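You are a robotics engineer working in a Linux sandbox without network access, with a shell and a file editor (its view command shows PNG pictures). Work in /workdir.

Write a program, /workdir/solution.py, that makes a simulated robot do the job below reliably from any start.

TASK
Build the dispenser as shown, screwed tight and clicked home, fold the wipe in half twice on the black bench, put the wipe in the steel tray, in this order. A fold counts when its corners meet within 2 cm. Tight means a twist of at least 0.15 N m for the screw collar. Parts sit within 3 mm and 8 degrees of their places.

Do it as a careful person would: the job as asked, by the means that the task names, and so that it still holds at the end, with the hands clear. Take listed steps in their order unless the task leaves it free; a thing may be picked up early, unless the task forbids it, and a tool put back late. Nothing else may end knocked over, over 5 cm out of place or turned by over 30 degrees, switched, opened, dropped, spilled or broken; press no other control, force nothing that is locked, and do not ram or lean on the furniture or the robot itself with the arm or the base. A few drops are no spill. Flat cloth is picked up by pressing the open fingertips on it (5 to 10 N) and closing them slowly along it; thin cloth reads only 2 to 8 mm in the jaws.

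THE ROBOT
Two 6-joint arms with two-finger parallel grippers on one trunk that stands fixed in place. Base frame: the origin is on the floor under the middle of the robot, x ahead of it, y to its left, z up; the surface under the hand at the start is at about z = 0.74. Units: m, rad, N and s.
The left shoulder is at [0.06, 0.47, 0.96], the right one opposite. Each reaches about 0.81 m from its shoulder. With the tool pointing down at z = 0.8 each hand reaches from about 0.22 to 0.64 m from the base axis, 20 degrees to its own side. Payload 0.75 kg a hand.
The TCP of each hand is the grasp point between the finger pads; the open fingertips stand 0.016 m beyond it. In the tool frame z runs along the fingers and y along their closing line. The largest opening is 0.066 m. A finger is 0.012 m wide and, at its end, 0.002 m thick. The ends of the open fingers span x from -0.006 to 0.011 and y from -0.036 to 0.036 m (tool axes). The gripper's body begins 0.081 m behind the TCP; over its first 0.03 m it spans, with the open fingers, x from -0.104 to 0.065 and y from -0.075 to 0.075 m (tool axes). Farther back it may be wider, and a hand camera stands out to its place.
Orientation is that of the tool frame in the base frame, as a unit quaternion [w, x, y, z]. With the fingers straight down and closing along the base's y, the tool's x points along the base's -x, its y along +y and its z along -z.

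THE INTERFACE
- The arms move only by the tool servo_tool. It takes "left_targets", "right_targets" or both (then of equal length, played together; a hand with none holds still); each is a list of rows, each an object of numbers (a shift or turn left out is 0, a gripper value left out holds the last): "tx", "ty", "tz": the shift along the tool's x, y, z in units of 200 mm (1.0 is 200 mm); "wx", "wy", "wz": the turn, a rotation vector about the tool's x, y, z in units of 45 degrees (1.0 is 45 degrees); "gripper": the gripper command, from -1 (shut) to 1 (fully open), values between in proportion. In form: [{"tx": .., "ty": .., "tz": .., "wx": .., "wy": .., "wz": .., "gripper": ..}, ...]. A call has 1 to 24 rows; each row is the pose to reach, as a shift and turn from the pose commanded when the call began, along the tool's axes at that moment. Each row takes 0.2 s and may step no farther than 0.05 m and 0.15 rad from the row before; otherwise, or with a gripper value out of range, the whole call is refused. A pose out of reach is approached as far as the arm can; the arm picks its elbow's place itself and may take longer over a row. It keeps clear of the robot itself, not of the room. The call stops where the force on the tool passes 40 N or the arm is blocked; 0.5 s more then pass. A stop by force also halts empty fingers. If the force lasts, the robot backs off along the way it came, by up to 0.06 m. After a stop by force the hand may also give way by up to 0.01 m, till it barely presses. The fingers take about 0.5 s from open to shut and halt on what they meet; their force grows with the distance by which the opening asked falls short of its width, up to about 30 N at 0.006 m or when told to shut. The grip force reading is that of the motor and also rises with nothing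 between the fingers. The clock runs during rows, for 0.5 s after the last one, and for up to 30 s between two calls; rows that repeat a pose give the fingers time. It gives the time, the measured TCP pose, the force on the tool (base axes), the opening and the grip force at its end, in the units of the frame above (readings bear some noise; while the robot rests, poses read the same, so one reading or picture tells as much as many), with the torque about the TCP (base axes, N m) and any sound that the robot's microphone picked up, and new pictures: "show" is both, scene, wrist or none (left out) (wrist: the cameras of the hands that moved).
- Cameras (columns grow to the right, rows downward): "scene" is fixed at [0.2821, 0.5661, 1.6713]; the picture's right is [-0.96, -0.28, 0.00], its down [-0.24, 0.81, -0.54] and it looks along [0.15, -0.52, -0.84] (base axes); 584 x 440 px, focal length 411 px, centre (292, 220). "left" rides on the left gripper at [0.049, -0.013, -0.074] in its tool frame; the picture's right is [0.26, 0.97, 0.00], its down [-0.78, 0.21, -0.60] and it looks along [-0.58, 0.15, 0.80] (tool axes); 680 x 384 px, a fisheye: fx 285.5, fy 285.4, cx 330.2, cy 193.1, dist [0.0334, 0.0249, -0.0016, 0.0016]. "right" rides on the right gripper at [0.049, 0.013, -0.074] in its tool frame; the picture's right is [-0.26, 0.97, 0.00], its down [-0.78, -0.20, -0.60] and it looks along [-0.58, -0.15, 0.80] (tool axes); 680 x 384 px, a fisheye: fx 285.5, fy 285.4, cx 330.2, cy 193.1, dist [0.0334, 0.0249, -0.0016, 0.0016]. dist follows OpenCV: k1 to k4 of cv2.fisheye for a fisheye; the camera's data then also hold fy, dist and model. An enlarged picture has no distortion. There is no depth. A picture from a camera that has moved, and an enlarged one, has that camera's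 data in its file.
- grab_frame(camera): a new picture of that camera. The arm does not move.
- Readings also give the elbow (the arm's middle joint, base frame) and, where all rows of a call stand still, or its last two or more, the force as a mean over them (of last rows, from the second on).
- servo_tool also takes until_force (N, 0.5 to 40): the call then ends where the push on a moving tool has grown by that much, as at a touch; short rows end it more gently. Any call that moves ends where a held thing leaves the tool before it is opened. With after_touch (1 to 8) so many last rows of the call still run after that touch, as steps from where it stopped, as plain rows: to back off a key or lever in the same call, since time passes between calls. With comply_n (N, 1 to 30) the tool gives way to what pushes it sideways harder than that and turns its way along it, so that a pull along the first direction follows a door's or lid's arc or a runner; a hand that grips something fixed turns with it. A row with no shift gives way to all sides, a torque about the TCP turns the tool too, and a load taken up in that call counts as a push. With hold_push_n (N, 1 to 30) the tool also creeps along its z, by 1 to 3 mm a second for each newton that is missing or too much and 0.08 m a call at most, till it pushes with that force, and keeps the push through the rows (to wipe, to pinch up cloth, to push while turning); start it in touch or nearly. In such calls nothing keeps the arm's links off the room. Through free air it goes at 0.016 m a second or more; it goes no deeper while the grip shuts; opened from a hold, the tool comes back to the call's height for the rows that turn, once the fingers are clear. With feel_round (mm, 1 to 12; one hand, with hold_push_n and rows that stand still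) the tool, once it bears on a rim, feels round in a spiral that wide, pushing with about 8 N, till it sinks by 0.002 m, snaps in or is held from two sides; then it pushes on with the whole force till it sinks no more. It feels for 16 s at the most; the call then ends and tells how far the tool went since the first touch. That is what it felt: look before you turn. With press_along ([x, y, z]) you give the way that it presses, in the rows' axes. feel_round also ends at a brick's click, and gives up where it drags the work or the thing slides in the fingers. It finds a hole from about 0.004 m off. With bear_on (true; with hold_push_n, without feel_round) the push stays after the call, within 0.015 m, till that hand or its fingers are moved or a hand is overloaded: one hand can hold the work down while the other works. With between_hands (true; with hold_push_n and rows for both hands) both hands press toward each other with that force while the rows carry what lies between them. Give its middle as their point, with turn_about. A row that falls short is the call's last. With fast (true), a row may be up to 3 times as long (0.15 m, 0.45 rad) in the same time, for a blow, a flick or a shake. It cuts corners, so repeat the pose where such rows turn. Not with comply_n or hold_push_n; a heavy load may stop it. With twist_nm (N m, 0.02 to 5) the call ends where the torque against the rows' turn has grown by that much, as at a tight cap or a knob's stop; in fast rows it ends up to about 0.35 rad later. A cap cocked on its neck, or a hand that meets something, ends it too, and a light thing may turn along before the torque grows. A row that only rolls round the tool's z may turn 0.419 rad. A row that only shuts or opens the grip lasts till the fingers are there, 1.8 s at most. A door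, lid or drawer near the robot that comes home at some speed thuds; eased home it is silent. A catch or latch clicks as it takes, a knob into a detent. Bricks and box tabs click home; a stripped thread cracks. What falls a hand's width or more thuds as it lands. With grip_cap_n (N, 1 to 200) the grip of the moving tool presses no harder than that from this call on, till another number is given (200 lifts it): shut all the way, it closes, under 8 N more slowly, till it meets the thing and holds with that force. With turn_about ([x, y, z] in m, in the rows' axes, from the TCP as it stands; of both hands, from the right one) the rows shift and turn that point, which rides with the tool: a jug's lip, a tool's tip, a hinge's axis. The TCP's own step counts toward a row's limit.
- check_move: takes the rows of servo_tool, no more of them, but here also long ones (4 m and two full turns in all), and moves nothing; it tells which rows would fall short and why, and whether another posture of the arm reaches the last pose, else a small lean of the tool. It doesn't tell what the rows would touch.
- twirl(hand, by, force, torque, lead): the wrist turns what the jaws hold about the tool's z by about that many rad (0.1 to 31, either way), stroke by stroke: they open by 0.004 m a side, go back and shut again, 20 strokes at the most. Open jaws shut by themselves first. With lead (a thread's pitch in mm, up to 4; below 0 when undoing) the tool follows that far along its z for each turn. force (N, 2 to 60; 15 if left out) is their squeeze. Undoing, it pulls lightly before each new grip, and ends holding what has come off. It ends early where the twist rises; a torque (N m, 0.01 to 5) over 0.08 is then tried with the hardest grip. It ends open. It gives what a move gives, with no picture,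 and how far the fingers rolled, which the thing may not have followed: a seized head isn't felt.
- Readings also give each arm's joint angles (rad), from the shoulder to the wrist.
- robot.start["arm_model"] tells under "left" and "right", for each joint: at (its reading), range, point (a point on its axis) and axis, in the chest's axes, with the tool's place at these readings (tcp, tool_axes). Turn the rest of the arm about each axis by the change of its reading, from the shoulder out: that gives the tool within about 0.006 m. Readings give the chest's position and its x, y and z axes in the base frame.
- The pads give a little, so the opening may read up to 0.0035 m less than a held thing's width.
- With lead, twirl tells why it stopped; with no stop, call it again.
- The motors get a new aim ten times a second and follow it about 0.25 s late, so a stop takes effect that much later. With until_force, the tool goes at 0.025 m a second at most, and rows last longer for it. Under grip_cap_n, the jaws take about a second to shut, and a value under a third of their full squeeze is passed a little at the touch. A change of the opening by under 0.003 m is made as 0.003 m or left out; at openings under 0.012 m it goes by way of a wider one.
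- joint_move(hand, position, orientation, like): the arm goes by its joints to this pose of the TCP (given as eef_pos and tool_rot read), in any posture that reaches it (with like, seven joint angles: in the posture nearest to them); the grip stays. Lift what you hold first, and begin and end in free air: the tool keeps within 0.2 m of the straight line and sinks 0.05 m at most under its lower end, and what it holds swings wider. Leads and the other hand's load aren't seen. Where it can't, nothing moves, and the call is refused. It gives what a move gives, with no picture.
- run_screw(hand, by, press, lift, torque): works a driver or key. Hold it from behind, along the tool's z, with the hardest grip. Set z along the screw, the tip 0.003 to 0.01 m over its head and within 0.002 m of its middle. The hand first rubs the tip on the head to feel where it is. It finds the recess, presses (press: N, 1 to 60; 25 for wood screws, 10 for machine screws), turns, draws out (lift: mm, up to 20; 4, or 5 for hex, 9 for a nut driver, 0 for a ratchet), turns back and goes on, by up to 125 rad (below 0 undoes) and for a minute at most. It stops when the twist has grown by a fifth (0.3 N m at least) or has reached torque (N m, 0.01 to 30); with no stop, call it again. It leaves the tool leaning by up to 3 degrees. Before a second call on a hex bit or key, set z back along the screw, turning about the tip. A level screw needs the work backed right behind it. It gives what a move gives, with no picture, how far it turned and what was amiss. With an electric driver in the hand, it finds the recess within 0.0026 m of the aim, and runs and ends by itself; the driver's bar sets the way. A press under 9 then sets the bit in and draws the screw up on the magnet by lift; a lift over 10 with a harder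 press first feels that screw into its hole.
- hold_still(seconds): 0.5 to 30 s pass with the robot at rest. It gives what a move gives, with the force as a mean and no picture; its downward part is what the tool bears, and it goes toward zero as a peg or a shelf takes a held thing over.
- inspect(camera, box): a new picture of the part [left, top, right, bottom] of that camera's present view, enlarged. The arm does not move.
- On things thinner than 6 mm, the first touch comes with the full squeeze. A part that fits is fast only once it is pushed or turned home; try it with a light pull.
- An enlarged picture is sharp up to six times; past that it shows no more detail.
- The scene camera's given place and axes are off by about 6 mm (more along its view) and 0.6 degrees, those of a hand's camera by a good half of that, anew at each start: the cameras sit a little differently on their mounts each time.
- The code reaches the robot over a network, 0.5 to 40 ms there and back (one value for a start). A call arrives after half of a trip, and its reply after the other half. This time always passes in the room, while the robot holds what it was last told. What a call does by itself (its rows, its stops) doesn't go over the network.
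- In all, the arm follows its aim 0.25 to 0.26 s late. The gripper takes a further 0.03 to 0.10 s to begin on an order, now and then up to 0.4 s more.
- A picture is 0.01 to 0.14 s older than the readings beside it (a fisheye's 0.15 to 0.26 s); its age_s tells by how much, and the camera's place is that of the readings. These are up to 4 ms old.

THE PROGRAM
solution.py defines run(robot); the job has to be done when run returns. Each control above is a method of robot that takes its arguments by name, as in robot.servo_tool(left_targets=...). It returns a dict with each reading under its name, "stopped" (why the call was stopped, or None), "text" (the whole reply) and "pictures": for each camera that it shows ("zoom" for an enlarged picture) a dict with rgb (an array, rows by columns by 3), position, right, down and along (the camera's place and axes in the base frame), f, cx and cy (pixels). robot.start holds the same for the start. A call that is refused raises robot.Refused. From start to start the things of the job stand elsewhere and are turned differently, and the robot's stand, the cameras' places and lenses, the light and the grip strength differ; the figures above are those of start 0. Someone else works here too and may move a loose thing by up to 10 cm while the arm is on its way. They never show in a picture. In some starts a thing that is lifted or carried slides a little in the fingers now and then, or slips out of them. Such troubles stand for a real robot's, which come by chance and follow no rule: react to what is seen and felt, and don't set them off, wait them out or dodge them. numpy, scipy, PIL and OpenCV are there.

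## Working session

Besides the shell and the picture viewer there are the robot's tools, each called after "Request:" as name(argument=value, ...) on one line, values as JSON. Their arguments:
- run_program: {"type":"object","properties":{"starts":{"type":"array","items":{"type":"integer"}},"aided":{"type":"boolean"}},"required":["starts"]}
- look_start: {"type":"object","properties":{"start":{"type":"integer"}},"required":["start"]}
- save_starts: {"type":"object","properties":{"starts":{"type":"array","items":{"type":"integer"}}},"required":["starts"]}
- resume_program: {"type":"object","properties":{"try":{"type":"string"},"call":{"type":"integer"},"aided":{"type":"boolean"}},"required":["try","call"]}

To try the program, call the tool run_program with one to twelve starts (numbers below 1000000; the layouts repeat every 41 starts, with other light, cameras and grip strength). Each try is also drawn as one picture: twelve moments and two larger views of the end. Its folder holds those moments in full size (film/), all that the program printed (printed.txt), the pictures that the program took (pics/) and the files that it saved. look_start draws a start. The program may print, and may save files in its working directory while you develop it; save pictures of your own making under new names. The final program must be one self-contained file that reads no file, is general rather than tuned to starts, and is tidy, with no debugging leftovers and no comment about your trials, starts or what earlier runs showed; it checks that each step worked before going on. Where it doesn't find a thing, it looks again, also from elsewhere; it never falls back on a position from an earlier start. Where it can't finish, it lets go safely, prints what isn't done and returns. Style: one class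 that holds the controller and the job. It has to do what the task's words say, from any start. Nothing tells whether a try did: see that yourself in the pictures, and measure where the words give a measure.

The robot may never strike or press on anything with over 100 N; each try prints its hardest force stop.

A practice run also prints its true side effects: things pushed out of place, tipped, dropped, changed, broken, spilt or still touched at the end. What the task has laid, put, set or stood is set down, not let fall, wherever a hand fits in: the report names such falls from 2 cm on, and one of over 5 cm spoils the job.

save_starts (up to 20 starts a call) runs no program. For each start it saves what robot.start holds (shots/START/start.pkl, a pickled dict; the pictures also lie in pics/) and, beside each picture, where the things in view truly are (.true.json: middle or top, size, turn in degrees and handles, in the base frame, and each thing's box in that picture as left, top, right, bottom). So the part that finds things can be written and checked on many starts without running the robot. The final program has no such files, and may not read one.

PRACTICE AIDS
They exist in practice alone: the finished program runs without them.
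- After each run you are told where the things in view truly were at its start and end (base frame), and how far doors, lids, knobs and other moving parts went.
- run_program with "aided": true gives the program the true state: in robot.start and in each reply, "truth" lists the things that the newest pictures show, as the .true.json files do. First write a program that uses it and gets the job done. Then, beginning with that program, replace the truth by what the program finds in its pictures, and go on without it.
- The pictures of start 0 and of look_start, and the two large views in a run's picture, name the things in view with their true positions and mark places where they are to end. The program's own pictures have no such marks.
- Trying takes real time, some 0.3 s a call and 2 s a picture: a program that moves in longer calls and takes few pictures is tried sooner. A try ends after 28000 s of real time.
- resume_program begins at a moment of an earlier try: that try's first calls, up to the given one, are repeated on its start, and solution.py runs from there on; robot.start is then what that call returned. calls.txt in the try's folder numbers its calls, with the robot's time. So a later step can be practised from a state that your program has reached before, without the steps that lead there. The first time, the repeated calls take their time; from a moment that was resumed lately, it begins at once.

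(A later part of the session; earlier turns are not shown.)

View /workdir/tmp/m1.jpg

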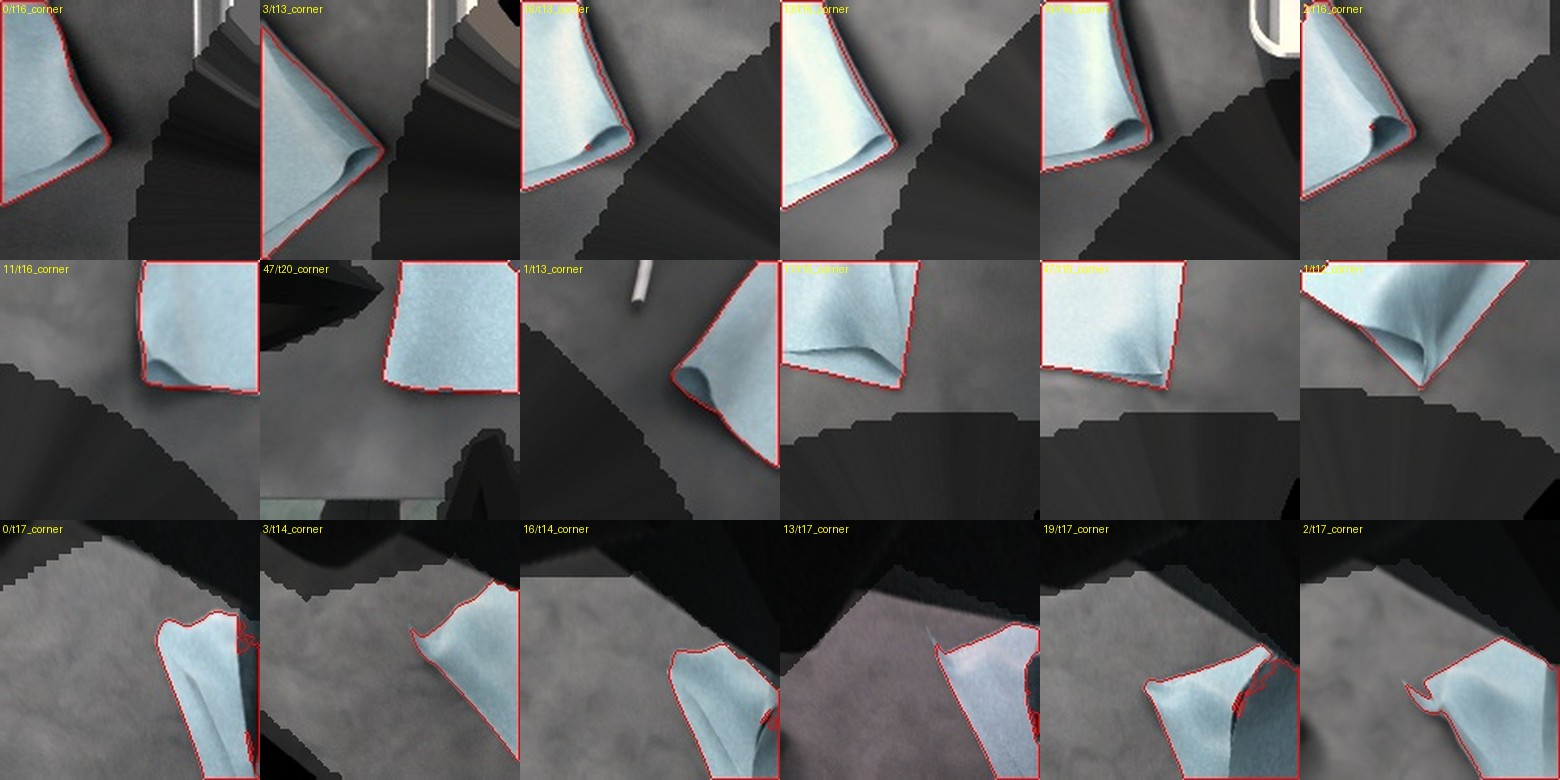

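```bash
cd /workdir && wc -l src/*.py && cat src/70_wipe.py
```

```text
   106 src/00_head.py
    72 src/05_shapes.py
   112 src/06_parts.py
    37 src/10_class.py
   227 src/20_arm.py
   223 src/30_vision.py
   199 src/40_survey.py
   106 src/50_plan.py
   466 src/60_build.py
   548 src/70_wipe.py
  2096 total

    # ------------------------------------------------------------------ seeing the wipe

    @staticmethod
    def paleness(view, colours):
        """How much brighter and bluer than the bench in a view these colours are: about 1 for the wipe."""
        pixels = view.rgb[::4, ::4].reshape(-1, 3)
        share = pixels[:, 1] / np.percentile(pixels[:, 1], 98)
        ratios = np.log((colours + 5) / (np.median(pixels[np.abs(share - 0.48) < 0.17], axis=0) + 5))
        red, green, blue = np.moveaxis(ratios, -1, 0)
        return np.maximum(green, 0.1 * green) + 1.4 * np.maximum(green + blue - 2 * red, 0)

    def cloth(self, views, centre, reach, cell):
        """Points of the largest pale patch on the bench within reach of a centre, and points seen to be bare."""
        counts = np.full(2, 4 * int(reach / cell / 2))
        origin = centre[:2] - (counts - 1) * cell / 2
        points = np.dstack([origin + np.moveaxis(np.indices(counts), 0, 2) * cell, np.full(counts, BENCH)])
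        votes = 0
        for view in views:
            image, weight = self.chart(view, origin, cell, counts, BENCH + 0.003)
            votes += weight * np.sign(self.paleness(view, cv2.GaussianBlur(image, (0, 0), 0.8)) - 0.5)
        free = (self.room_at(points) > 0) & (np.abs(apply(inverse(self.places['tray'].pose), points)).max(2) > 0.112)
        patches, _ = ndimage.label(ndimage.binary_opening((votes > 0) & free))
        return points[patches == np.bincount(patches.ravel(), minlength=2)[1:].argmax() + 1], points[votes < 0]

    def overlook(self, centre, aside=0.0):
        """Three pictures from the right hand, high over a spot or a little to one side of it."""
        arm = self.right
        way = azimuth(centre - arm.shoulder) + aside
        spot = arm.shoulder + heading(way) * np.clip(norm((centre - arm.shoulder)[:2]) - 0.12, 0.3, 0.45)
        return self.tour(arm, [(*spot[:2], 0.97, way + yaw, lean, way) for yaw, lean in ((0.6, 0), (0, -0.35), (-0.6, 0))])

    def find_tray(self):
        """See where the tray stands now, and map the room that is left over the bench."""
        last = self.places.pop('tray', None)
        views = self.overlook(last.pose[:3, 3]) if last else []
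        if not (last and self.locate('tray', views, (last.pose[:3, 3], 0.13))
                or self.locate('tray', views + self.tour(self.right, STATIONS['right']), TRAY_AREA)):
            raise Mishap('the tray is nowhere to be seen')
        self.map_room()

    def find_wipe(self):
        """Look down on the wipe; gives its corners, in the order of the supposed outline whose sides it has."""
        centre, views = self.outlines[0].mean(0), []
        for aside in (0, 0.25, -0.25):
            views += self.overlook(centre, aside)
            points, _ = self.cloth(views, centre, 0.32, 0.002)
            self.show_cloth('wipe', views, centre, 0.32, 0.002, points)  # dev
            for outline in self.outlines if len(points) > 2000 else ():
                centre, corner = points.mean(0), self.corner(outline, 0, 1)
                first = self.bisector(corner) + np.pi
                first += wrap(np.radians(cv2.minAreaRect(points[:, :2].astype(np.float32))[2] + 45) - first, np.pi / 2)
                step = -np.sign(np.linalg.det(corner)) * np.pi / 2
                seen = np.array([self.apex(points, heading(first + i * step)) for i in range(4)])
                self.note('OUTLINE', *seen[:, :2], self.sides(seen), self.sides(outline))  # dev
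                if np.abs(self.sides(seen) - self.sides(outline)).max() < 0.035:
                    self.outlines = [seen]
                    return seen
        raise Unfinished("the wipe doesn't lie flat and square")

    @staticmethod
    def sides(outline):
        return norm(outline - np.roll(outline, -1, axis=0))

    @staticmethod
    def apex(points, outward):
        """Where the two edges meet that bound the points at a right-angled corner."""
        sides = [heading(azimuth(outward) + way * np.pi / 4) for way in (-1, 1)]
        near = points[points @ outward > (points @ outward).max() - 0.018]
        return Z * BENCH + sum(side * np.percentile(near @ side, 99) for side in sides)

    def find_corner(self, arm, corner, reach, bluntness=0.02):
        """How far from its supposed place the hand's camera shows a corner of the wipe, or None if it doesn't."""
        view, point = self.look(arm), corner[:3, 3]
        points, bare = self.cloth([view], point, reach + 0.025, 0.001)
        self.show_cloth('corner', [view], point, reach + 0.025, 0.001, points, corner)  # dev
        if len(points) < 300:
            return None
        apex = self.apex(points, -heading(self.bisector(corner)))
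        self.seen(arm, corner, apex - point, np.sum(norm(bare - apex) < 0.015), norm(points - apex).min())  # dev
        plain = np.sum(norm(bare - apex) < 0.015) > 100 and norm(points - apex).min() < bluntness
        return apex - point if plain and norm(apex - point) < reach else None

    # ------------------------------------------------------------------ planning for the wipe

    @staticmethod
    def corner(outline, index, other):
        """The frame of a corner of an outline: its y runs along the edge to the other corner, its x along the second."""
        edges = unit(outline[[(2 * index - other) % 4, other % 4]] - outline[index])
        return pose(outline[index], np.vstack([edges, Z]).T)

    @staticmethod
    def bisector(corner):
        return azimuth(corner[:, 0] + corner[:, 1])

    @staticmethod
    def halved_pose(outline):
        """The frame of the halved wipe: in the middle of its open side, with x toward the crease."""
        return pose(outline[:2].mean(0), turn(Z * (azimuth(outline[0] - outline[1]) - np.pi / 2)))

    @staticmethod
    def tiptoe(point, yaws, leans):
        """Tool poses with the fingertips at a point; a lean is a level vector, as long as the fingers lean that way."""
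        T = np.zeros((*np.shape(leans)[:-1], 4, 4)) + np.eye(4)
        turns = Rotation.from_rotvec(np.cross(leans, Z)) * Rotation.from_rotvec(np.multiply.outer(yaws, Z))
        T[..., :3, :3] = turns.as_matrix() @ downward(0)
        return shifted(T, point - T[..., :3, :3] @ TIP + Z * 0.005 * np.abs(T[..., 2, :1]))

    def posture(self, stance):
        return self.joints(stance.arm, self.tiptoe(stance.point, stance.yaw, stance.lean))

    def map_room(self):
        """Note for each cell over the bench how far it is from the nearest thing."""
        tops, rim = np.full(MAP_SIZE[:2], -1), apply(self.places['tray'].pose, resample(FORMS['tray'].lines[0], CELL)[0])
        cells = np.clip(np.round((np.vstack([self.obstacles('tray'), rim]) - MAP_ORIGIN) / CELL).astype(int), 0, MAP_SIZE - 1)
        np.maximum.at(tops, tuple(cells[:, :2].T), cells[:, 2])
        self.room = ndimage.distance_transform_edt(ndimage.grey_closing(tops, 5)[..., None] < np.arange(MAP_SIZE[2])) * CELL

    def room_at(self, points):
        cells = np.clip(((points - MAP_ORIGIN) / CELL + 0.5).astype(int), 0, MAP_SIZE - 1)
        return self.room[cells[..., 0], cells[..., 1], cells[..., 2]]

    def spare_room(self, outline):
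        """How far the wipe would lie from the things on the bench and from its front edge."""
        rim = resample(outline, 0.015)[0]
        return min(self.room_at(rim).min(), outline[:, 0].min() - self.places['nest'].pose[0, 3] + NEST_SETBACK)

    def leeway(self, arm, point, postures, opening):
        """The room round hand and forearm in each posture with the fingertips at a point, and the hand's probes."""
        q = postures + arm.errors[:6]
        elbow = Rotation.from_euler('ZY', np.c_[q[:, 0], q[:, 1] + q[:, 2]])
        turns = (elbow * Rotation.from_euler('ZYZ', q[:, 3:])).as_matrix().transpose(0, 2, 1)
        point = point + Z * 0.005 * np.abs(turns[:, :1, 2:])
        hand = point + (HAND_PROBES[:, :3] + np.outer(HAND_PROBES[:, 4], Y * opening) - TIP) @ turns
        forearm = point - [TIP + Z * arm.lengths[2]] @ turns - elbow.apply(Z)[:, None] * np.arange(0, 0.25, 0.04)[:, None]
        rooms = np.minimum(self.room_at(hand), hand[..., 2] - BENCH + 0.012) - HAND_PROBES[:, 3]
        return np.minimum(rooms.min(1), self.room_at(forearm).min(1) - 0.05), hand

    def stance(self, arm, corner, gap, spots, yaws, leans, costs, opening=0.02, before=None):
        """The cheapest of these yaws and leans with which the fingertips can stand at spots in a corner's frame.

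        The hand keeps within gap of the fingertips on the side of the other hand, and clear of things on its way
        from the stance before. A cost of 100 or more means that it is out of easy reach or short of room.
        """
        yaws = yaws + np.zeros(len(leans))
        for point in apply(corner, spots):
            T = self.tiptoe(point, yaws, leans)
            q, strain = self.joints(arm, T), self.strain(arm, T)
            costs = costs + strain ** 2 + 100 * (strain > 0.95) * strain + 100 * (np.abs(q[:, 5] - q[:, 0] + yaws) > np.pi)
            q, yaws, leans, costs = (each[costs < costs.min() + 50] for each in (q, yaws, leans, costs))
            room, hand = self.leeway(arm, point, q, opening)
            room = np.minimum(room, gap - ((hand - point) @ corner[:3, 1]).max(1))
            for share in (0.25, 0.5, 0.75) if before else ():
                between = point + share * (before.point - point), q + share * (self.posture(before) - q)
                room = np.minimum(room, self.leeway(arm, *between, opening)[0] + 0.005)
            costs = costs + 0.5 * np.exp(-np.maximum(room, 0) / 0.01) + (room < 0) * (100 - 1e4 * room)
        best = costs.argmin()
        return Record(arm=arm, point=apply(corner, spots[0]), yaw=yaws[best], lean=leans[best], cost=costs[best])

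    def pinching(self, route):
        """The stance for pinching the wipe at the start of a route, with both fingertips down."""
        style, (skews, tilts) = route.style, np.mgrid[-0.2:0.2:3j, -1:1:41j].reshape(2, -1)
        spots, leans = np.outer([style.bite, style.bite + style.give], X + Y), heading(route.yaw + skews) * tilts[:, None]
        costs = 2.5 * norm(leans - heading(self.bisector(route.source)) * style.lean) ** 2 + 12 * skews ** 2
        return self.stance(route.arm, route.source, style.gap, spots, route.yaw + skews, leans, costs, style.opening)

    def pressing(self, arm, frame, spots, yaw):
        """The stance for pressing both open fingertips on spots of the wipe."""
        leans = np.outer(np.arange(-20, 21) * 0.05, heading(yaw))
        return self.stance(arm, frame, np.inf, spots, yaw, leans, norm(leans) ** 2, OPENING)

    def passing(self, route, stop, before=None, watch=False):
        """The stance at a stop of a hand's route; with watch, its camera shows the bench round the target."""
        target, pinch, (*spot, swivel, over, care) = route.target, route.pinch, stop
        side, twists = np.sign(np.linalg.det(target)), TWISTS if before else [0]
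        wanted = (turn(Z * (route.turn + side * swivel)) @ turn(np.cross(Z, route.source[:3, 0]) * over)
                  @ self.tiptoe(0, pinch.yaw, pinch.lean)[:3, :3])
        rest, rough = downward(0) @ wanted.T @ TILTS, pinch.yaw + route.turn + side * (swivel + 0.62 * over)
        yaws = rough + np.clip(wrap(azimuth(rest[:, 0] + np.cross(rest[:, 1], Z)) - rough), -0.5, 0.5)
        yaws, leans = np.add.outer(twists, yaws).ravel(), np.tile(LEANS, (len(twists), 1))
        T = self.tiptoe(apply(target, spot), yaws, leans)
        costs = care * np.arccos(np.clip((np.sum(T[:, :3, :3] * wanted, (1, 2)) - 1) / 2, -1, 1)) ** 2
        costs += 3 * np.repeat(twists, len(LEANS)) ** 2
        if watch:
            here, around = self.tool(route.arm), apply(target, lathe((0, 15), (0, 40))[::6])
            around = apply(here, (around - T[:, None, :3, 3]) @ T[:, :3, :3]).reshape(-1, 3)
            costs -= 5 * self.in_sight(self.imagine(route.arm, here), around).reshape(len(T), -1).mean(1)
        stance = self.stance(route.arm, target, route.style.gap, [spot], yaws, leans, costs, before=before)  # dev
        stance.rest = np.degrees(np.abs(turn_vector(self.tiptoe(0, stance.yaw, stance.lean)[:3, :3] @ wanted.T) @ target[:3, 1::-1]))  # dev
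        return stance  # dev
        return self.stance(route.arm, target, route.style.gap, [spot], yaws, leans, costs, before=before)

    def plan_route(self, arm, source, target, style, limit):
        """How a hand, either way round, can bring a part of the wipe from source to target at a cost under the limit."""
        best, way = Record(cost=np.inf), azimuth(source[:3, 3] - arm.shoulder)
        if limit <= 0 or max(norm(T[:2, 3] - arm.shoulder[:2]) for T in (source, target)) > REACH:
            return best
        for yaw in way + wrap(self.bisector(source) - way + np.array([0, np.pi])):
            route = Record(arm=arm, source=source, target=target, style=style, yaw=yaw,
                           turn=wrap(azimuth(target[:, 1]) - azimuth(source[:, 1])))
            route.pinch, ends = self.pinching(route), [stops[-1] for stops, _, _ in style.legs.values()]
            route.cost = route.pinch.cost
            for stop in (ends[-1], *ends[:-1][:2]):
                if route.cost < min(limit, best.cost):
                    route.cost += self.passing(route, stop).cost
            if route.cost < min(limit, best.cost):
                best = route
        return best

    def plan_routes(self, before, after, sources, targets, style, limit):
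        """How both hands can bring two corners of one outline to two corners of another."""
        plan = Record(cost=0, routes=[])
        for arm, way in zip(self.arms, (1, -1)):
            plan.routes.append(self.plan_route(arm, self.corner(before, *sources[::way]), self.corner(after, *targets[::way]),
                                               style, limit - plan.cost))
            plan.cost += plan.routes[-1].cost
        return plan

    def plan_laying(self, outline, limit):
        """How to draw the folded wipe by its closed corner over the rim of the tray and into its middle."""
        best, tray, source = Record(cost=np.inf), self.places['tray'].pose, self.corner(outline, 2, 3)
        for way in np.pi / 2 + wrap(azimuth(tray[:, 0]), np.pi / 2) + np.array([-0.6, 0.6]):
            change = wrap(way - self.bisector(source))
            target = pose(tray[:3, 3] - heading(way) * 0.105, turn(Z * change) @ source[:3, :3])
            tail = apply(source, (0.07, 0.07, 0)) - target[:3, 3]
            cost = 2 * change ** 2 + 30 * np.cross(tail, heading(way))[2] ** 2
            route = self.plan_route(self.right, source, target, TRAY_LAYING, min(limit, best.cost) - cost)
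            if route.cost < np.inf:
< truncated lines 241-294 >
...(limit, best.cost):
                    best = Record(cost=total, work=self.slide, routes=stances, result=site.outline)
        return best

    def plan_first_fold(self, outline, limit):
        """How to lift the open wipe by one side, lay half of it down and bring that side back onto the other."""
        best = Record(cost=np.inf)
        for site, i in product(self.sites, range(4)):
            way, bound = 1 if outline[i - 1, 1] > outline[i, 1] else -1, min(limit, best.cost) - 0.04 / site.room
            if abs(wrap(azimuth(site.outline[1] - site.outline[0]) - azimuth(outline[i] - outline[i - 1]))) < 1.3:
                plan = self.plan_routes(outline, site.outline, [(i - 1) % 4, i][::way], [0, 1][::way], FIRST_FOLD,
                                        bound - min(site.cost, self.sites[0].cost + SLIDING))
                cost = plan.cost + min(site.cost, self.plan_slide(site.outline, min(site.cost, bound - plan.cost)).cost)
                if cost < bound:
                    best = Record(cost=cost + 0.04 / site.room, work=self.fold_once, routes=plan.routes, result=site.outline)
        return best

    # ------------------------------------------------------------------ handling the wipe

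    @staticmethod
    def displaced(stance, shift):
        return Record(**{**vars(stance), 'point': stance.point + shift})

    def hover(self, stance, opening):
        self.travel(stance.arm, self.tiptoe(stance.point + Z * 0.035, stance.yaw, stance.lean), opening)

    def make_way(self, stance):
        """Take the other hand away if it is near where this one is to work."""
        other = self.arms[stance.arm is self.left]
        if norm(self.tool(other)[:3, 3] - stance.point) < 0.3:
            self.park(other)

    def touch_down(self, stance):
        """Set the open fingertips on the bench and bear on them."""
        arm, goal = stance.arm, self.tiptoe(stance.point, stance.yaw, stance.lean)
        self.move(arm, shifted(goal, Z * 0.012), speed=0.01, relax=True)
        self.settle(arm, shifted(goal, Z * 0.012), TIP, 0.0015)
        self.move(arm, shifted(goal, -Z * 0.001), speed=0.005, free=False, steady=True)
        for _ in range(4):
            before = self.tool(arm)
            self.press(arm, TIP, 4)
            self.note('touch', arm.name, offset(goal, before, TIP)[:3], offset(goal, self.tool(arm), TIP)[:3], 'roll', self.tool(arm)[2, 1], arm.force)  # dev
            if offset(before, self.tool(arm), TIP)[2] > -0.0012:
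                break

    def gather(self, routes):
        """Shut the jaws slowly along the bench, giving way inward as the corners rise between them."""
        starts = [self.tool(route.arm) for route in routes]
        for _ in range(4):
            widths, moves = np.r_[np.arange(0, max(route.arm.width for route in routes), 0.005)[::-1], 0, 0], []
            for route, start in zip(routes, starts):
                arm, give = route.arm, route.source[:3, :3] @ (X + Y) * route.style.give
                openings = np.minimum(widths, arm.width)
                path = [self.joints(arm, shifted(start, give * (1 - opening / route.style.opening))) for opening in openings]
                moves.append((arm, path + self.loading(arm, TIP, 3), openings))
            if not self.drive(moves, free=False, steady=True, grip_cap_n=200)['stopped']:
                break

    def carry(self, stops, speed, force=0.0):
        """Move the hands together through the stops, each a list of stances; the fingertips go straight."""
        arms, postures, rows = [stance.arm for stance in stops[0]], np.array([list(map(self.posture, stop)) for stop in stops]), []
        for before, after in zip(postures, postures[1:]):
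            ends = [(self.tool(arm, a), self.tool(arm, b)) for arm, a, b in zip(arms, before, after)]
            length = max(max(norm(offset(A, B, TIP)[:3]) / speed, angle_between(A, B) / max(0.08, 2.4 * speed)) for A, B in ends)
            for share in self.eased(length):
                poses = map(self.tool, arms, before + share * (after - before))
                rows.append([self.joints(arm, shifted(T, apply(A + share * (B - A) - T, TIP)))
                             for arm, T, (A, B) in zip(arms, poses, ends)])
        paths = np.swapaxes(np.add(rows, [self.loading(arm, TIP, force) for arm in arms]), 0, 1)
        for _ in range(4):
            if not self.drive([(arm, path, None) for arm, path in zip(arms, paths)], free=False)['stopped']:
                return
            paths = paths[:, sum(norm(path - arm.q) for arm, path in zip(arms, paths)).argmin():]
        raise Mishap('a hand is blocked')

    def follow(self, routes, leg):
        """Move the hands through a leg of their routes."""
        ways, ((*stops, last), speed, watchers) = [], routes[0].style.legs[leg]
        for index, route in enumerate(routes):
            way = [route.stance]
            for stop in stops:
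                way.append(self.passing(route, stop, way[-1]))
            route.stance = self.passing(route, last, way[-1], index < watchers)
            ways.append(way + [route.stance])
        self.note('stances', leg, *[[(round(s.cost), 'bend', *map(round, s.rest), 'yaw', round(np.degrees(s.yaw)), *(np.linalg.solve(r.target[:3, :3], s.lean)[:2] * 100).round().astype(int).tolist()) for s in way[1:]] for r, way in zip(routes, ways)])  # dev
        self.carry(list(zip(*ways)), speed)
        self.probe('wipe', leg)  # dev

    def straddle(self, route):
        """Set a hand's fingertips on either side of the corner that it is to pinch."""
        self.hover(self.pinching(route), route.style.opening)
        miss = self.find_corner(route.arm, route.source, 0.04)
        if miss is None:
            self.hover(self.displaced(self.pinching(route), route.source[:3, :3] @ [-0.012, -0.012, 0.025]), route.style.opening)
            miss = self.find_corner(route.arm, route.source, 0.04)
        if miss is None:
            raise Mishap('a corner of the wipe is not where it was')
        route.source = shifted(route.source, miss)
        route.stance = route.pinch = self.pinching(route)
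        self.note('stance', route.arm.name, route.stance.point, 'yaw', np.degrees(route.stance.yaw), 'lean', route.stance.lean @ heading(self.bisector(route.source)), 'cost', route.stance.cost, 'seen', miss)  # dev
        self.touch_down(route.stance)

    def pinch(self, routes):
        """Take hold of the wipe where the routes begin and lift it a little."""
        self.routes = routes  # dev
        for _ in range(4):
            for route in routes:
                self.straddle(route)
            self.gather(routes)
            down = [self.displaced(route.stance, apply(self.tool(route.arm), TIP) - route.stance.point) for route in routes]
            for route, stance in zip(routes, down):
                route.stance = self.displaced(stance, route.source[:3, :3] @ [0.005, 0, 0.035])
            self.carry([down, [route.stance for route in routes]], 0.012)
            for route in routes:
                self.anchor(route.arm)
            self.note('WIDTHS', *[route.arm.width for route in routes])  # dev
            routes = [route for route in routes if not 0.0006 < route.arm.width < 0.012]
            if not routes:
                return
        raise Mishap("the wipe can't be pinched")

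    def release(self, routes):
        """Open the jaws no more than the cloth needs and draw the fingers out of it."""
        for stance in (route.stance for route in routes):
            self.settle(stance.arm, self.tiptoe(stance.point, stance.yaw, stance.lean), TIP, 0.002)
        self.probe('wipe', 'down')  # dev
        self.call('servo_tool', **{route.arm.name + '_targets': [{'gripper': self.grip_value(route.style.slack)}] * 3
                                   for route in routes})
        for route in routes:
            self.carry([[route.stance], [self.displaced(route.stance, route.target[:3, :3] @ route.style.exit)]], 0.01)
        self.probe('wipe', 'laid')  # dev

    def aim_at_corners(self, routes, reach):
        """Look where the two corners lie that the held ones are to meet; tells whether they lie flat and near by."""
        misses = [self.find_corner(route.arm, route.target, reach, bluntness=0.005) for route in routes]
        if any(miss is None for miss in misses):
            return False
        along = routes[0].target[:3, 0]
        ahead = np.outer(misses @ along, along)
        for route, shift in zip(routes, ahead + (misses - ahead).mean(0)):
            route.target = shifted(route.target, shift)
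        return True

    def fold_once(self, routes):
        """Let the open wipe hang from two corners, lay its lower half on the bench and the upper half on that."""
        self.pinch(routes)
        for _ in range(5):
            for leg in ('hang', 'land', 'return'):
                self.follow(routes, leg)
            if self.aim_at_corners(routes, 0.045):
                break
        self.follow(routes, 'approach')
        self.aim_at_corners(routes, 0.025)
        self.follow(routes, 'lay')
        self.release(routes)

    def fold_again(self, routes):
        """Draw the halved wipe back by one end, turn that end over onto the other and smooth both sides."""
        (first, second), along, across = routes, *routes[0].target[:3, :2].T
        planned = np.array([route.source[:3, 3] for route in routes])
        self.pinch(routes)
        misses = [route.source[:3, 3] for route in routes] - planned
        skew = along * (along @ (misses[1] - misses[0]))
        first.target, second.target = shifted(first.target, misses[0]), shifted(second.target, misses[0] + skew)
        self.follow(routes, 'haul')
        self.follow(routes, 'return')
        miss = self.find_corner(first.arm, shifted(first.target, along * 0.022), 0.06)
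        aside = SIDE_ALLOWANCE + (0 if miss is None else 0.7 * miss @ across)
        second.target, pivot = shifted(second.target, -2 * skew), apply(first.target, (0.27, 0.07, 0))
        for route in routes:
            route.target = turned(route.target, np.cross(across, along) * aside / 0.24, pivot)
        self.follow(routes, 'lay')
        self.release(routes)
        for route in routes:
            self.smooth(route.target)
            self.probe('wipe', 'smooth')  # dev

    def smooth(self, corner):
        """Walk the fingertips from the crease to a corner: the rear one pins the wipe while the other strokes ahead."""
        options = [self.pressing(arm, corner, [(0.1, 0.02, 0), (0.03, 0.02, 0)], azimuth(corner[:, 1]) + half_turns * np.pi)
                   for arm in self.arms for half_turns in (-1, 0, 1)]
        stance, ahead = min(options, key=lambda option: option.cost), -corner[:3, 0]
        if stance.cost > 130:
            return
        arm, openings, start = stance.arm, np.linspace(0.013, 0.063, 10), self.tiptoe(stance.point, stance.yaw, stance.lean)
        self.note('smooth', arm.name, stance.cost, stance.lean)  # dev
        self.make_way(stance)
        self.hover(self.displaced(stance, Z * 0.005), openings[0])
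        self.touch_down(self.displaced(stance, Z * 0.003))
        rear = stance.point - ahead * openings[0] / 2
        for step in range(3):
            way = 1 - 2 * (step % 2)
            pin = rear + ahead * (step // 2 * np.ptp(openings) + step % 2 * openings[-1])
            pin[2] = BENCH + offset(start, self.tool(arm), TIP)[2] - abs(self.tool(arm)[2, 1]) * arm.width / 2 - 0.001
            widths, tilt = np.pad(openings[::way], 1, 'edge'), np.cross(ahead, Z) * way * 0.08
            path = [self.joints(arm, turned(shifted(start, pin - stance.point + ahead * way * width / 2), tilt, pin))
                    for width in widths]
            self.drive([(arm, path + self.loading(arm, TIP, 3), widths)], free=False)
            T = self.tool(arm)  # dev
            self.note('walk', step, *sorted([apply(inverse(corner) @ T, TIP + Y * s * arm.width / 2) for s in (1, -1)], key=lambda p: -p[0]), arm.force)  # dev
        self.rise(arm, 0.04)

    def slide(self, stances):
        """Press both fingertips on the wipe and take it along over the bench."""
        arm = stances[0].arm
        self.hover(stances[0], OPENING)
        self.touch_down(stances[0])
        for before, after in zip(stances, stances[1:]):
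            sunk = offset(self.tiptoe(before.point, before.yaw, before.lean), self.tool(arm), TIP)[2]
            self.carry([[self.displaced(stance, Z * sunk)] for stance in (before, after)], 0.008, force=7)
            self.note('slide', arm.name, offset(self.tiptoe(after.point, after.yaw, after.lean), self.tool(arm), TIP), arm.force)  # dev
        self.rise(arm, 0.04)
        self.probe('wipe', 'slid')  # dev

    def stand_back(self):
        """Let go of the wipe, if a hand still holds it, and take both hands away."""
        for arm in self.arms:
            if arm.width < 0.012:
                self.jaws(arm, 0.03)
        for arm in self.arms:
            self.park(arm)

    def fold_wipe(self):
        """Work on the wipe till a look shows it folded twice."""
        for attempt in range(8):
            self.stand_back()
            outline = self.find_wipe()
            folds = round(4 - self.sides(outline).sum() / SIDE)
            self.probe('wipe', 'found')  # dev
            if folds == 2:
                return
            for limit in (100, 400):
                plan = (self.plan_first_fold, self.plan_second_fold)[folds](outline, limit)
                if folds == 1 and attempt < 5:
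                    plan = min(plan, self.plan_slide(outline, min(limit, plan.cost)), key=lambda each: each.cost)
                if plan.cost < np.inf:
                    break
            else:
                raise Unfinished('the arms have no room to fold the wipe')
            self.outlines.insert(0, plan.result)
            self.planned(plan)  # dev
            plan.work(plan.routes)
        raise Unfinished("the wipe doesn't stay folded")

    def lay_in_tray(self):
        """Draw the folded wipe into the tray and see that none of it is left outside."""
        self.stand_back()
        self.find_tray()
        plan = self.plan_laying(self.find_wipe(), 600)
        if plan.cost == np.inf:
            raise Unfinished("the folded wipe can't be reached")
        self.planned(plan)  # dev
        self.pinch(plan.routes)
        self.follow(plan.routes, 'lift')
        self.follow(plan.routes, 'lay')
        self.release(plan.routes)
        centre = self.places['tray'].pose[:3, 3]
        views = self.overlook(centre + Y * 0.1)
        outside, _ = self.cloth(views, centre, 0.4, 0.002)
        self.show_cloth('tray', views, centre, 0.4, 0.002, outside)  # dev
        self.note('OUTSIDE', len(outside))  # dev
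        if len(outside) > 1500:
            raise Mishap('the wipe is not in the tray')

    def show_cloth(self, *words): pass  # dev
    def planned(self, *words): pass  # dev
    def seen(self, *words): pass  # dev
```

```bash
cd /workdir && cat src/00_head.py src/06_parts.py src/10_class.py
```

```text
"""Build the alcohol dispenser, fold the wipe twice and lay it in the steel tray.

Poses are 4 x 4 matrices in the base frame; units are m, rad and N.
"""
from itertools import product, takewhile
from types import SimpleNamespace as Record

import cv2
import numpy as np
from scipy import ndimage
from scipy.spatial import ConvexHull, cKDTree
from scipy.spatial.transform import Rotation

X, Y, Z = np.eye(3)
BENCH = 0.74                # height of the bench top
FINGERTIP = 0.016           # how far the fingertips stand beyond the TCP
OPENING = 0.066             # largest opening of the jaws
PARTS_AREA = (0.50, 0.27), (0.31, 0.37)     # middle and half sizes of where things are looked for
WIPE_AREA = (0.48, -0.08), (0.20, 0.28)
TRAY_AREA = (0.48, -0.38), (0.20, 0.24)
LEAFLET_AREA = (0.82, 0.15), (0.16, 0.30)
STATIONS = {    # where the hands look from: x, y, z, yaw, lean and the azimuth of the lean
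    'left': [(0.36, 0.24, 0.98, 0.0, 0.2, 3.1), (0.42, 0.12, 0.97, 0.9, 0.3, -1.6), (0.52, 0.32, 0.96, 1.3, 0.35, -0.3),
             (0.55, 0.46, 0.97, 0.1, 0.2, 3.1), (0.34, 0.50, 0.97, -0.4, 0.35, 2.8), (0.33, 0.35, 0.96, -1.6, 0.25, 1.6),
             (0.56, 0.33, 0.95, -2.1, 0.35, 0.3), (0.47, 0.13, 0.98, -0.6, 0.1, -0.6), (0.44, 0.38, 0.98, 0.0, 0.1, 3.1)],
    'right': [(0.42, -0.35, 0.98, -0.9, 0.2, 2.2), (0.42, -0.42, 0.98, 0.6, 0.25, -2.2),
              (0.52, -0.22, 0.97, 1.7, 0.3, -0.5), (0.36, -0.12, 1.0, 1.2, 0.25, -2.4),
              (0.40, -0.06, 1.0, 0.0, 0.15, 2.5), (0.50, -0.05, 0.96, -1.2, 0.35, 1.2)]}
ROW_KEYS = ('tx', 'ty', 'tz', 'wx', 'wy', 'wz')


def unit(v):
    v = np.asarray(v, float)
    return v / np.maximum(np.linalg.norm(v, axis=-1, keepdims=True), 1e-12)


def norm(v):
    return np.linalg.norm(v, axis=-1)


def wrap(angle, period=2 * np.pi):
    return (angle + period / 2) % period - period / 2


def heading(angle):
    return np.stack([np.cos(angle), np.sin(angle), 0.0 * angle], axis=-1)


def azimuth(v):
    return np.arctan2(v[..., 1], v[..., 0])


def turn(vector):
    """Rotation matrix of a rotation vector."""
    return cv2.Rodrigues(np.asarray(vector, float))[0]


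def turn_vector(matrix):
    return Rotation.from_matrix(matrix).as_rotvec()


def angle_between(A, B):
    return np.arccos(np.clip((np.sum(A[:3, :3] * B[:3, :3]) - 1) / 2, -1, 1))


def pose(position=(0, 0, 0), rotation=np.eye(3)):
    T = np.eye(4)
    T[:3, :3], T[:3, 3] = rotation, position
    return T


def inverse(T):
    return pose(-T[:3, :3].T @ T[:3, 3], T[:3, :3].T)


def apply(T, points):
    return np.asarray(points) @ T[:3, :3].T + T[:3, 3]


def shifted(T, shift):
    moved = T.copy()
    moved[..., :3, 3] += shift
    return moved


def turned(T, vector, centre=None):
    """The pose turned by a rotation vector (base axes) about a point, by default its own origin."""
    centre = T[:3, 3] if centre is None else centre
    R = turn(vector)
    return pose(centre + R @ (T[:3, 3] - centre), R @ T[:3, :3])


def offset(A, B, point=(0, 0, 0)):
    """How far a point that rides with a pose shifts, and how far the pose turns, from A to B."""
    return np.r_[apply(B, point) - apply(A, point), turn_vector(B[:3, :3] @ A[:3, :3].T)]


def swing(a, b):
    """Shortest rotation vector that takes direction a to direction b."""
    axis = np.cross(a, b)
    return unit(axis) * np.arctan2(norm(axis), np.dot(a, b))


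def downward(yaw, lean=0.0, toward=0.0):
    """Tool axes with the fingers down, turned by yaw, the fingers then leant toward an azimuth."""
    return turn(np.cross(heading(toward), Z) * lean) @ turn(Z * yaw) @ np.diag([-1.0, 1.0, -1.0])
def square(z, half):
    return ring(z, 0, (half, half), count=4)


def labels(half_width, distance, heights):
    """Outlines of the bands of a label on each of four walls."""
    return [np.array([[distance, -half_width, low], [distance, half_width, low], [distance, half_width, high],
                      [distance, -half_width, high]]) / 1000 @ turn(Z * wall * np.pi / 2).T
            for wall in range(4) for low, high in zip(heights, heights[1:])]


FORMS = {
    'bottle': shape([np.vstack([lathe((0, 1.9), (2, 3.85), (67.3, 3.85), (69.3, 2.35), half=(22.2, 22.2)),
                                ring(72, 15.1)]), lathe((72, 15.1), (85, 15.2), (85.9, 14.7))],
                    [ring(85.9, 9)] + labels(20.1, 26.15, (27.6, 53.3, 59.8)), middle=43, hue=(34, 14), sides=4,
                    marks=[(square(62, 27), 1)], blur=4),
    'pump': shape([lathe((-72.4, 2.8), (-30.2, 2.8)), lathe((-30.2, 2.8), (-24.1, 7.6), (0, 7.6)),
                   lathe((0, 14.5), (2.1, 14.5)), lathe((2.1, 6.2), (33.2, 6.2), (33.7, 5.7)),
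                   lathe((33.7, 3.2), (40, 3.2), (40.5, 2.7))], middle=-16, sides=1,
                  rest=pose(Z * 0.0143, turn(Y * np.radians(80.9))),
                  marks=[(ring(7, 0, (21, 2.8), (-50, 0), 4), 1), (ring(13, 0, (13, 7.6), (-14, 0), 4), 1),
                         (ring(13, 0, (2, 14), (1, 0), 4), 1), (ring(18, 0, (16, 4), (20, 0), 4), 1)]),
    'stem': shape([lathe((33.7, 3.2), (39.3, 3.2), (40.5, 2))], [ring(40.5, 2), ring(39.3, 3.2), ring(33.7, 5.45)],
                  middle=36),
    'collar': shape([lathe((0, 20.9), (10.8, 20.9), (13.1, 20.6), (13.8, 20.3))], [ring(13.7, 20.4), ring(13.8, 7.35)],
                    middle=7, hue=(0, 16), marks=[(ring(10, 21), 1)], blur=3),
    'sleeve': shape([lathe((0, 10.5), (0.6, 11.15), (24.5, 11.15), (25.1, 10.55))],
                    [ring(25.1, 10.55), ring(25.1, 7.4), ring(24.5, 6.8)], [ring(0.6, 6.8)], mouth=(0.0245, 0.0065),
                    middle=12.5, hue=(152, 25), marks=[(ring(16, 12), 1)], blur=3),
    'dish': shape([lathe((0, 7), (8.5, 22.8), (20, 23.55))],
                  [ring(20, 23.55), ring(20, 22.2)], [ring(13.5, 17)], mouth=(0.02, 0.0217), middle=14,
                  marks=[(ring(20, 23.5), 1)]),
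    'cover': shape([lathe((0, 27.2), (12.2, 27.2), (13.95, 26.45), (14.7, 24.7))], middle=7.5, hue=(214, 20),
                   marks=[(ring(10, 27.5), 1)], blur=3),
    'nest': shape([block((-32, 32), (-46.2, 46.2), (0, 1.6)), block((-32.1, 32.1), (-32.1, 32.1), (1.6, 21.5))],
                  [square(21.5, 32.1), square(21.5, 28)], middle=15, sides=2,
                  marks=[(square(21.5, 32), 1), (ring(1.6, 0, (32, 46), count=4), 1)]),
    'stand': shape([lathe((0, 28), (4.8, 28)), lathe((4.8, 14), (78.9, 14))],
                   [ring(4.8, 28), ring(78.9, 14), ring(78.9, 9.1)], middle=40,
                   marks=[(ring(4.8, 28), 1), (ring(78.9, 14), 1), (ring(78.9, 9.1), -1)]),
    'tray': shape([lathe((0, 6), (22, 10), half=(100, 100))], [ring(22, 10, (100, 100))], middle=11, sides=4,
                  marks=[(ring(22, 10, (100, 100)), 1)], blur=4),
    'leaflet': shape([np.vstack([block((-96, 96), (-210, 210), (0,)), block((-2, 2), (-210, 210), (265,))])],
                     middle=100, sides=2, marks=[(ring(0, 0, (96, 210), count=4), 1)], blur=5),
    'wipe': shape([block((-152, 152), (-152, 152), (0, 1))], hue=(195, 30), sides=4, marks=[(square(1, 152), 1)],
                  blur=12),
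    'corner': shape([], [np.array([[0, 0, 1], [22, 0, 1], [0, 0, 1], [0, 22, 1]]) / 1000], middle=1, sides=1,
                    marks=[(np.array([[0, 0, 1], [30, 0, 1], [0, 30, 1]]) / 1000, 1.6)], blur=1.5),
}

# The hand in its tool frame; the finger is the one on the side of +y, with the jaws shut.
FINGER = [np.vstack([block((-1, 9), (0, 2), (16,)), block((-27, 20), (6, 25), (-50,))]),
          block((-28, 28), (6, 27), (-78, -47))]
PALM = [block((-22, 22), (-78, 78), (-108, -75)), block((15, 66), (-26, 26), (-97, -68)),
        block((-117, -20), (-27, 27), (-142, -94)), block((-42, 42), (-42, 42), (-250, -85))]
PAD = np.array([0.0035, 0, 0.012])       # middle of the gripping ends of the fingers
HUB = np.array([0, 0, 0.012])            # the point between them that stays put when the wrist rolls
TIP = np.array([0.004, 0, FINGERTIP])    # middle of the fingertips
FINGER_FACES, PALM_FACES = [faces(body) for body in FINGER], [faces(body) for body in PALM]
FINGER_SKIN, PALM_SKIN = [np.vstack([surface_points(body, 0.014) for body in bodies]) for bodies in (FINGER, PALM)]
ROBOT_STAND = surface_points(block((120, 185), (-620, 620), (740, 835)), 0.02)

# Where a part may be gripped: height on its axis and width there. It is fitted with the first of these grips.
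GRIPS = {'bottle': [(0.078, 0.029)], 'pump': [(0.019, 0.012), (-0.014, 0.0145), (-0.040, 0.005)],
         'collar': [(0.007, 0.040)], 'sleeve': [(0.014, 0.021)], 'dish': [(0.014, 0.046)], 'cover': [(0.007, 0.053)]}

# The dispenser from the bottom up. A part is aimed at onto, to within play, and ends seat above that one's origin. So
# far above the seat it clears the work (clear) and may catch on an edge (rim). A push fit is pressed at its floor.
STEPS = {
    'bottle': Record(onto='nest', play=0.003, seat=0.004, clear=0.0175, rim=0.0175, floor=None),
    'pump': Record(onto='bottle', play=0.006, seat=0.086, clear=0.0725, rim=0.0725, floor=None),
    'collar': Record(onto='stem', play=0.0018, seat=-0.003, clear=0.0435, rim=0.025, floor=None),
    'sleeve': Record(onto='stem', play=0.0016, seat=0.005, clear=0.0355, rim=0.0287, floor=None),
    'dish': Record(onto='stem', play=0.0015, seat=0.0337, clear=0.0068, rim=0.0068, floor=0.0135),
    'cover': Record(onto='dish', play=0.002, seat=0.0137, clear=0.0063, rim=0.0063, floor=0.0147),
}
AWKWARD = 5.0                   # a part whose grasp costs more than this is first moved to a better spot
LEAD = 0.003 / (2 * np.pi)      # how far the collar sinks for each radian
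COLLAR_HOME = -0.009            # its height over the pump's origin when it is right down
NEST_SETBACK = 0.207            # how far behind the bench's front edge the nest is bolted down
SIDE = 0.303                    # of the open wipe
HALVED = np.array([[0, 1, 0], [0, -1, 0], [1, -1, 0], [1, 1, 0]]) * [0.145, SIDE / 2, 0]
LEANS = np.array([(x, y, 0) for x in np.arange(-8, 9) * 0.15 for y in np.arange(-8, 9) * 0.15 if np.hypot(x, y) < 1.25])
TILTS = Rotation.from_rotvec(np.cross(LEANS, Z)).as_matrix()
TWISTS = np.arange(-3, 4) * 0.25
CELL = 0.005                    # of the map of the room over the bench
MAP_ORIGIN, MAP_SIZE = np.array([0.05, -0.65, BENCH]), np.array([180, 260, 70])
# Points on the hand, the room that each needs, and how far it moves along y as the jaws open.
HAND_PROBES = np.array([(*point, 0.018, 0) for body in PALM for point in surface_points(body, 0.026)]
                       + [(*point * [1, side, 1], 0.004, side / 2) for body in FINGER for point in surface_points(body, 0.02)
                          for side in (1, -1)])

# How a hand handles a corner of the wipe. Each leg of its way has stops, a speed and the number of hands that then look
# at their targets. A stop is given from the target: the fingertips' place (along the wipe's side, across toward the other
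# hand, up), how far the corner should have swivelled and turned over since it was pinched, and how much that matters.
FIRST_FOLD = Record(gap=0.13, opening=0.052, bite=0.012, give=0.011, lean=0, slack=0.018, exit=(0, 0, 0.045), legs={
    'hang': ([(-0.038, 0.016, 0.325, 0.8, 0, 1)], 0.02, 0),
    'land': ([(0.152, 0.016, 0.125, 0.8, 0, 1)], 0.044, 0),
    'return': ([(0.12, 0.016, 0.1, 0.6, 0, 1), (0.078, 0.016, 0.066, 0.4, 0, 1)], 0.02, 2),
    'approach': ([(0.044, 0.016, 0.043, 0.1, 0, 1), (0.02, 0.016, 0.027, 0, 0, 2)], 0.012, 2),
    'lay': ([(0.011, 0.016, 0.012, 0, 0, 2)], 0.012, 0)})
SECOND_FOLD = Record(gap=0.053, opening=OPENING, bite=0.015, give=0.008, lean=0.5, slack=0.024, exit=(-0.02, -0.02, 0.04), legs={
    'haul': ([(0.251, 0.021, 0.115, 0, 1, 2)], 0.02, 0),
    'return': ([(0.226, 0.021, 0.095, 0, 1, 2), (0.18, 0.021, 0.09, 0, 1.4, 2)], 0.02, 1),
    'lay': ([(0.1, 0.022, 0.064, 0, 2.2, 2), (0.064, 0.025, 0.04, 0, 3, 2), (0.037, 0.026, 0.015, 0, 3, 2)], 0.012, 0)})
TRAY_LAYING = Record(gap=np.inf, opening=OPENING, bite=0.012, give=0.01, lean=0, slack=0.024, exit=(0, 0, 0.05), legs={
    'lift': ([(0.19, 0.19, 0.045, 0, 0, 1)], 0.014, 0),
    'lay': ([(0.11, 0.11, 0.045, 0, 0, 1), (0.05, 0.05, 0.03, 0, 0, 1), (0.015, 0.015, 0.014, 0, 0, 2)], 0.014, 0)})
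HAULS = 0.135, 0.085            # how far the halved wipe may be drawn back as its end is turned over
SIDE_ALLOWANCE = 0.006          # that end settles toward the open side by so much
SLIDING = 15.0                  # what it costs to slide the halved wipe elsewhere
REACH = 0.76                    # no corner farther from a shoulder, over the bench, can be handled


# What may be wrong with an arm's readings, as standard deviations: joint zeros, place of the shoulder,
# place and turn of the camera on the hand.
ARM_ERRORS = np.array([0.012, 0.008, 0.008, 0.05, 0.04, 0.055] + [0.007] * 3 + [0.004] * 3 + [0.006] * 3)
STIFFNESS = np.array([43, 265, 227, 10, 37, 10.4])     # of the joints, N m per rad


class Unfinished(Exception):
    """A step of the job can't be done."""


class Mishap(Exception):
    """Something has gone wrong that another attempt may put right."""


class DispenserJob:
    """The controller and the job."""

    def __init__(self, robot):
        self.robot = robot
        self.left, self.right = self.arms = [self.describe_arm(name) for name in ('left', 'right')]
        self.places = {}        # where each thing that isn't in a hand stands
        self.sightings = []     # what the cameras have seen of these places
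        self.missing = {}       # where things that have gone astray were last
        self.built = []         # the parts that are in their places
        self.ground = None      # outline of the part of the bench where they stood
        self.room = None        # map of the free room over the bench
        self.sites = []         # where the halved wipe may lie
        self.outlines = []      # corners of the wipe: as it is supposed to lie and, during a step, as it lay before
        self.sounds = ''        # what the microphone has picked up during the present step

    @staticmethod
    def given_pose(picture):
        axes = np.array([picture['right'], picture['down'], picture['along']]).T
        return pose(picture['position'], Rotation.from_matrix(axes).as_matrix())
```

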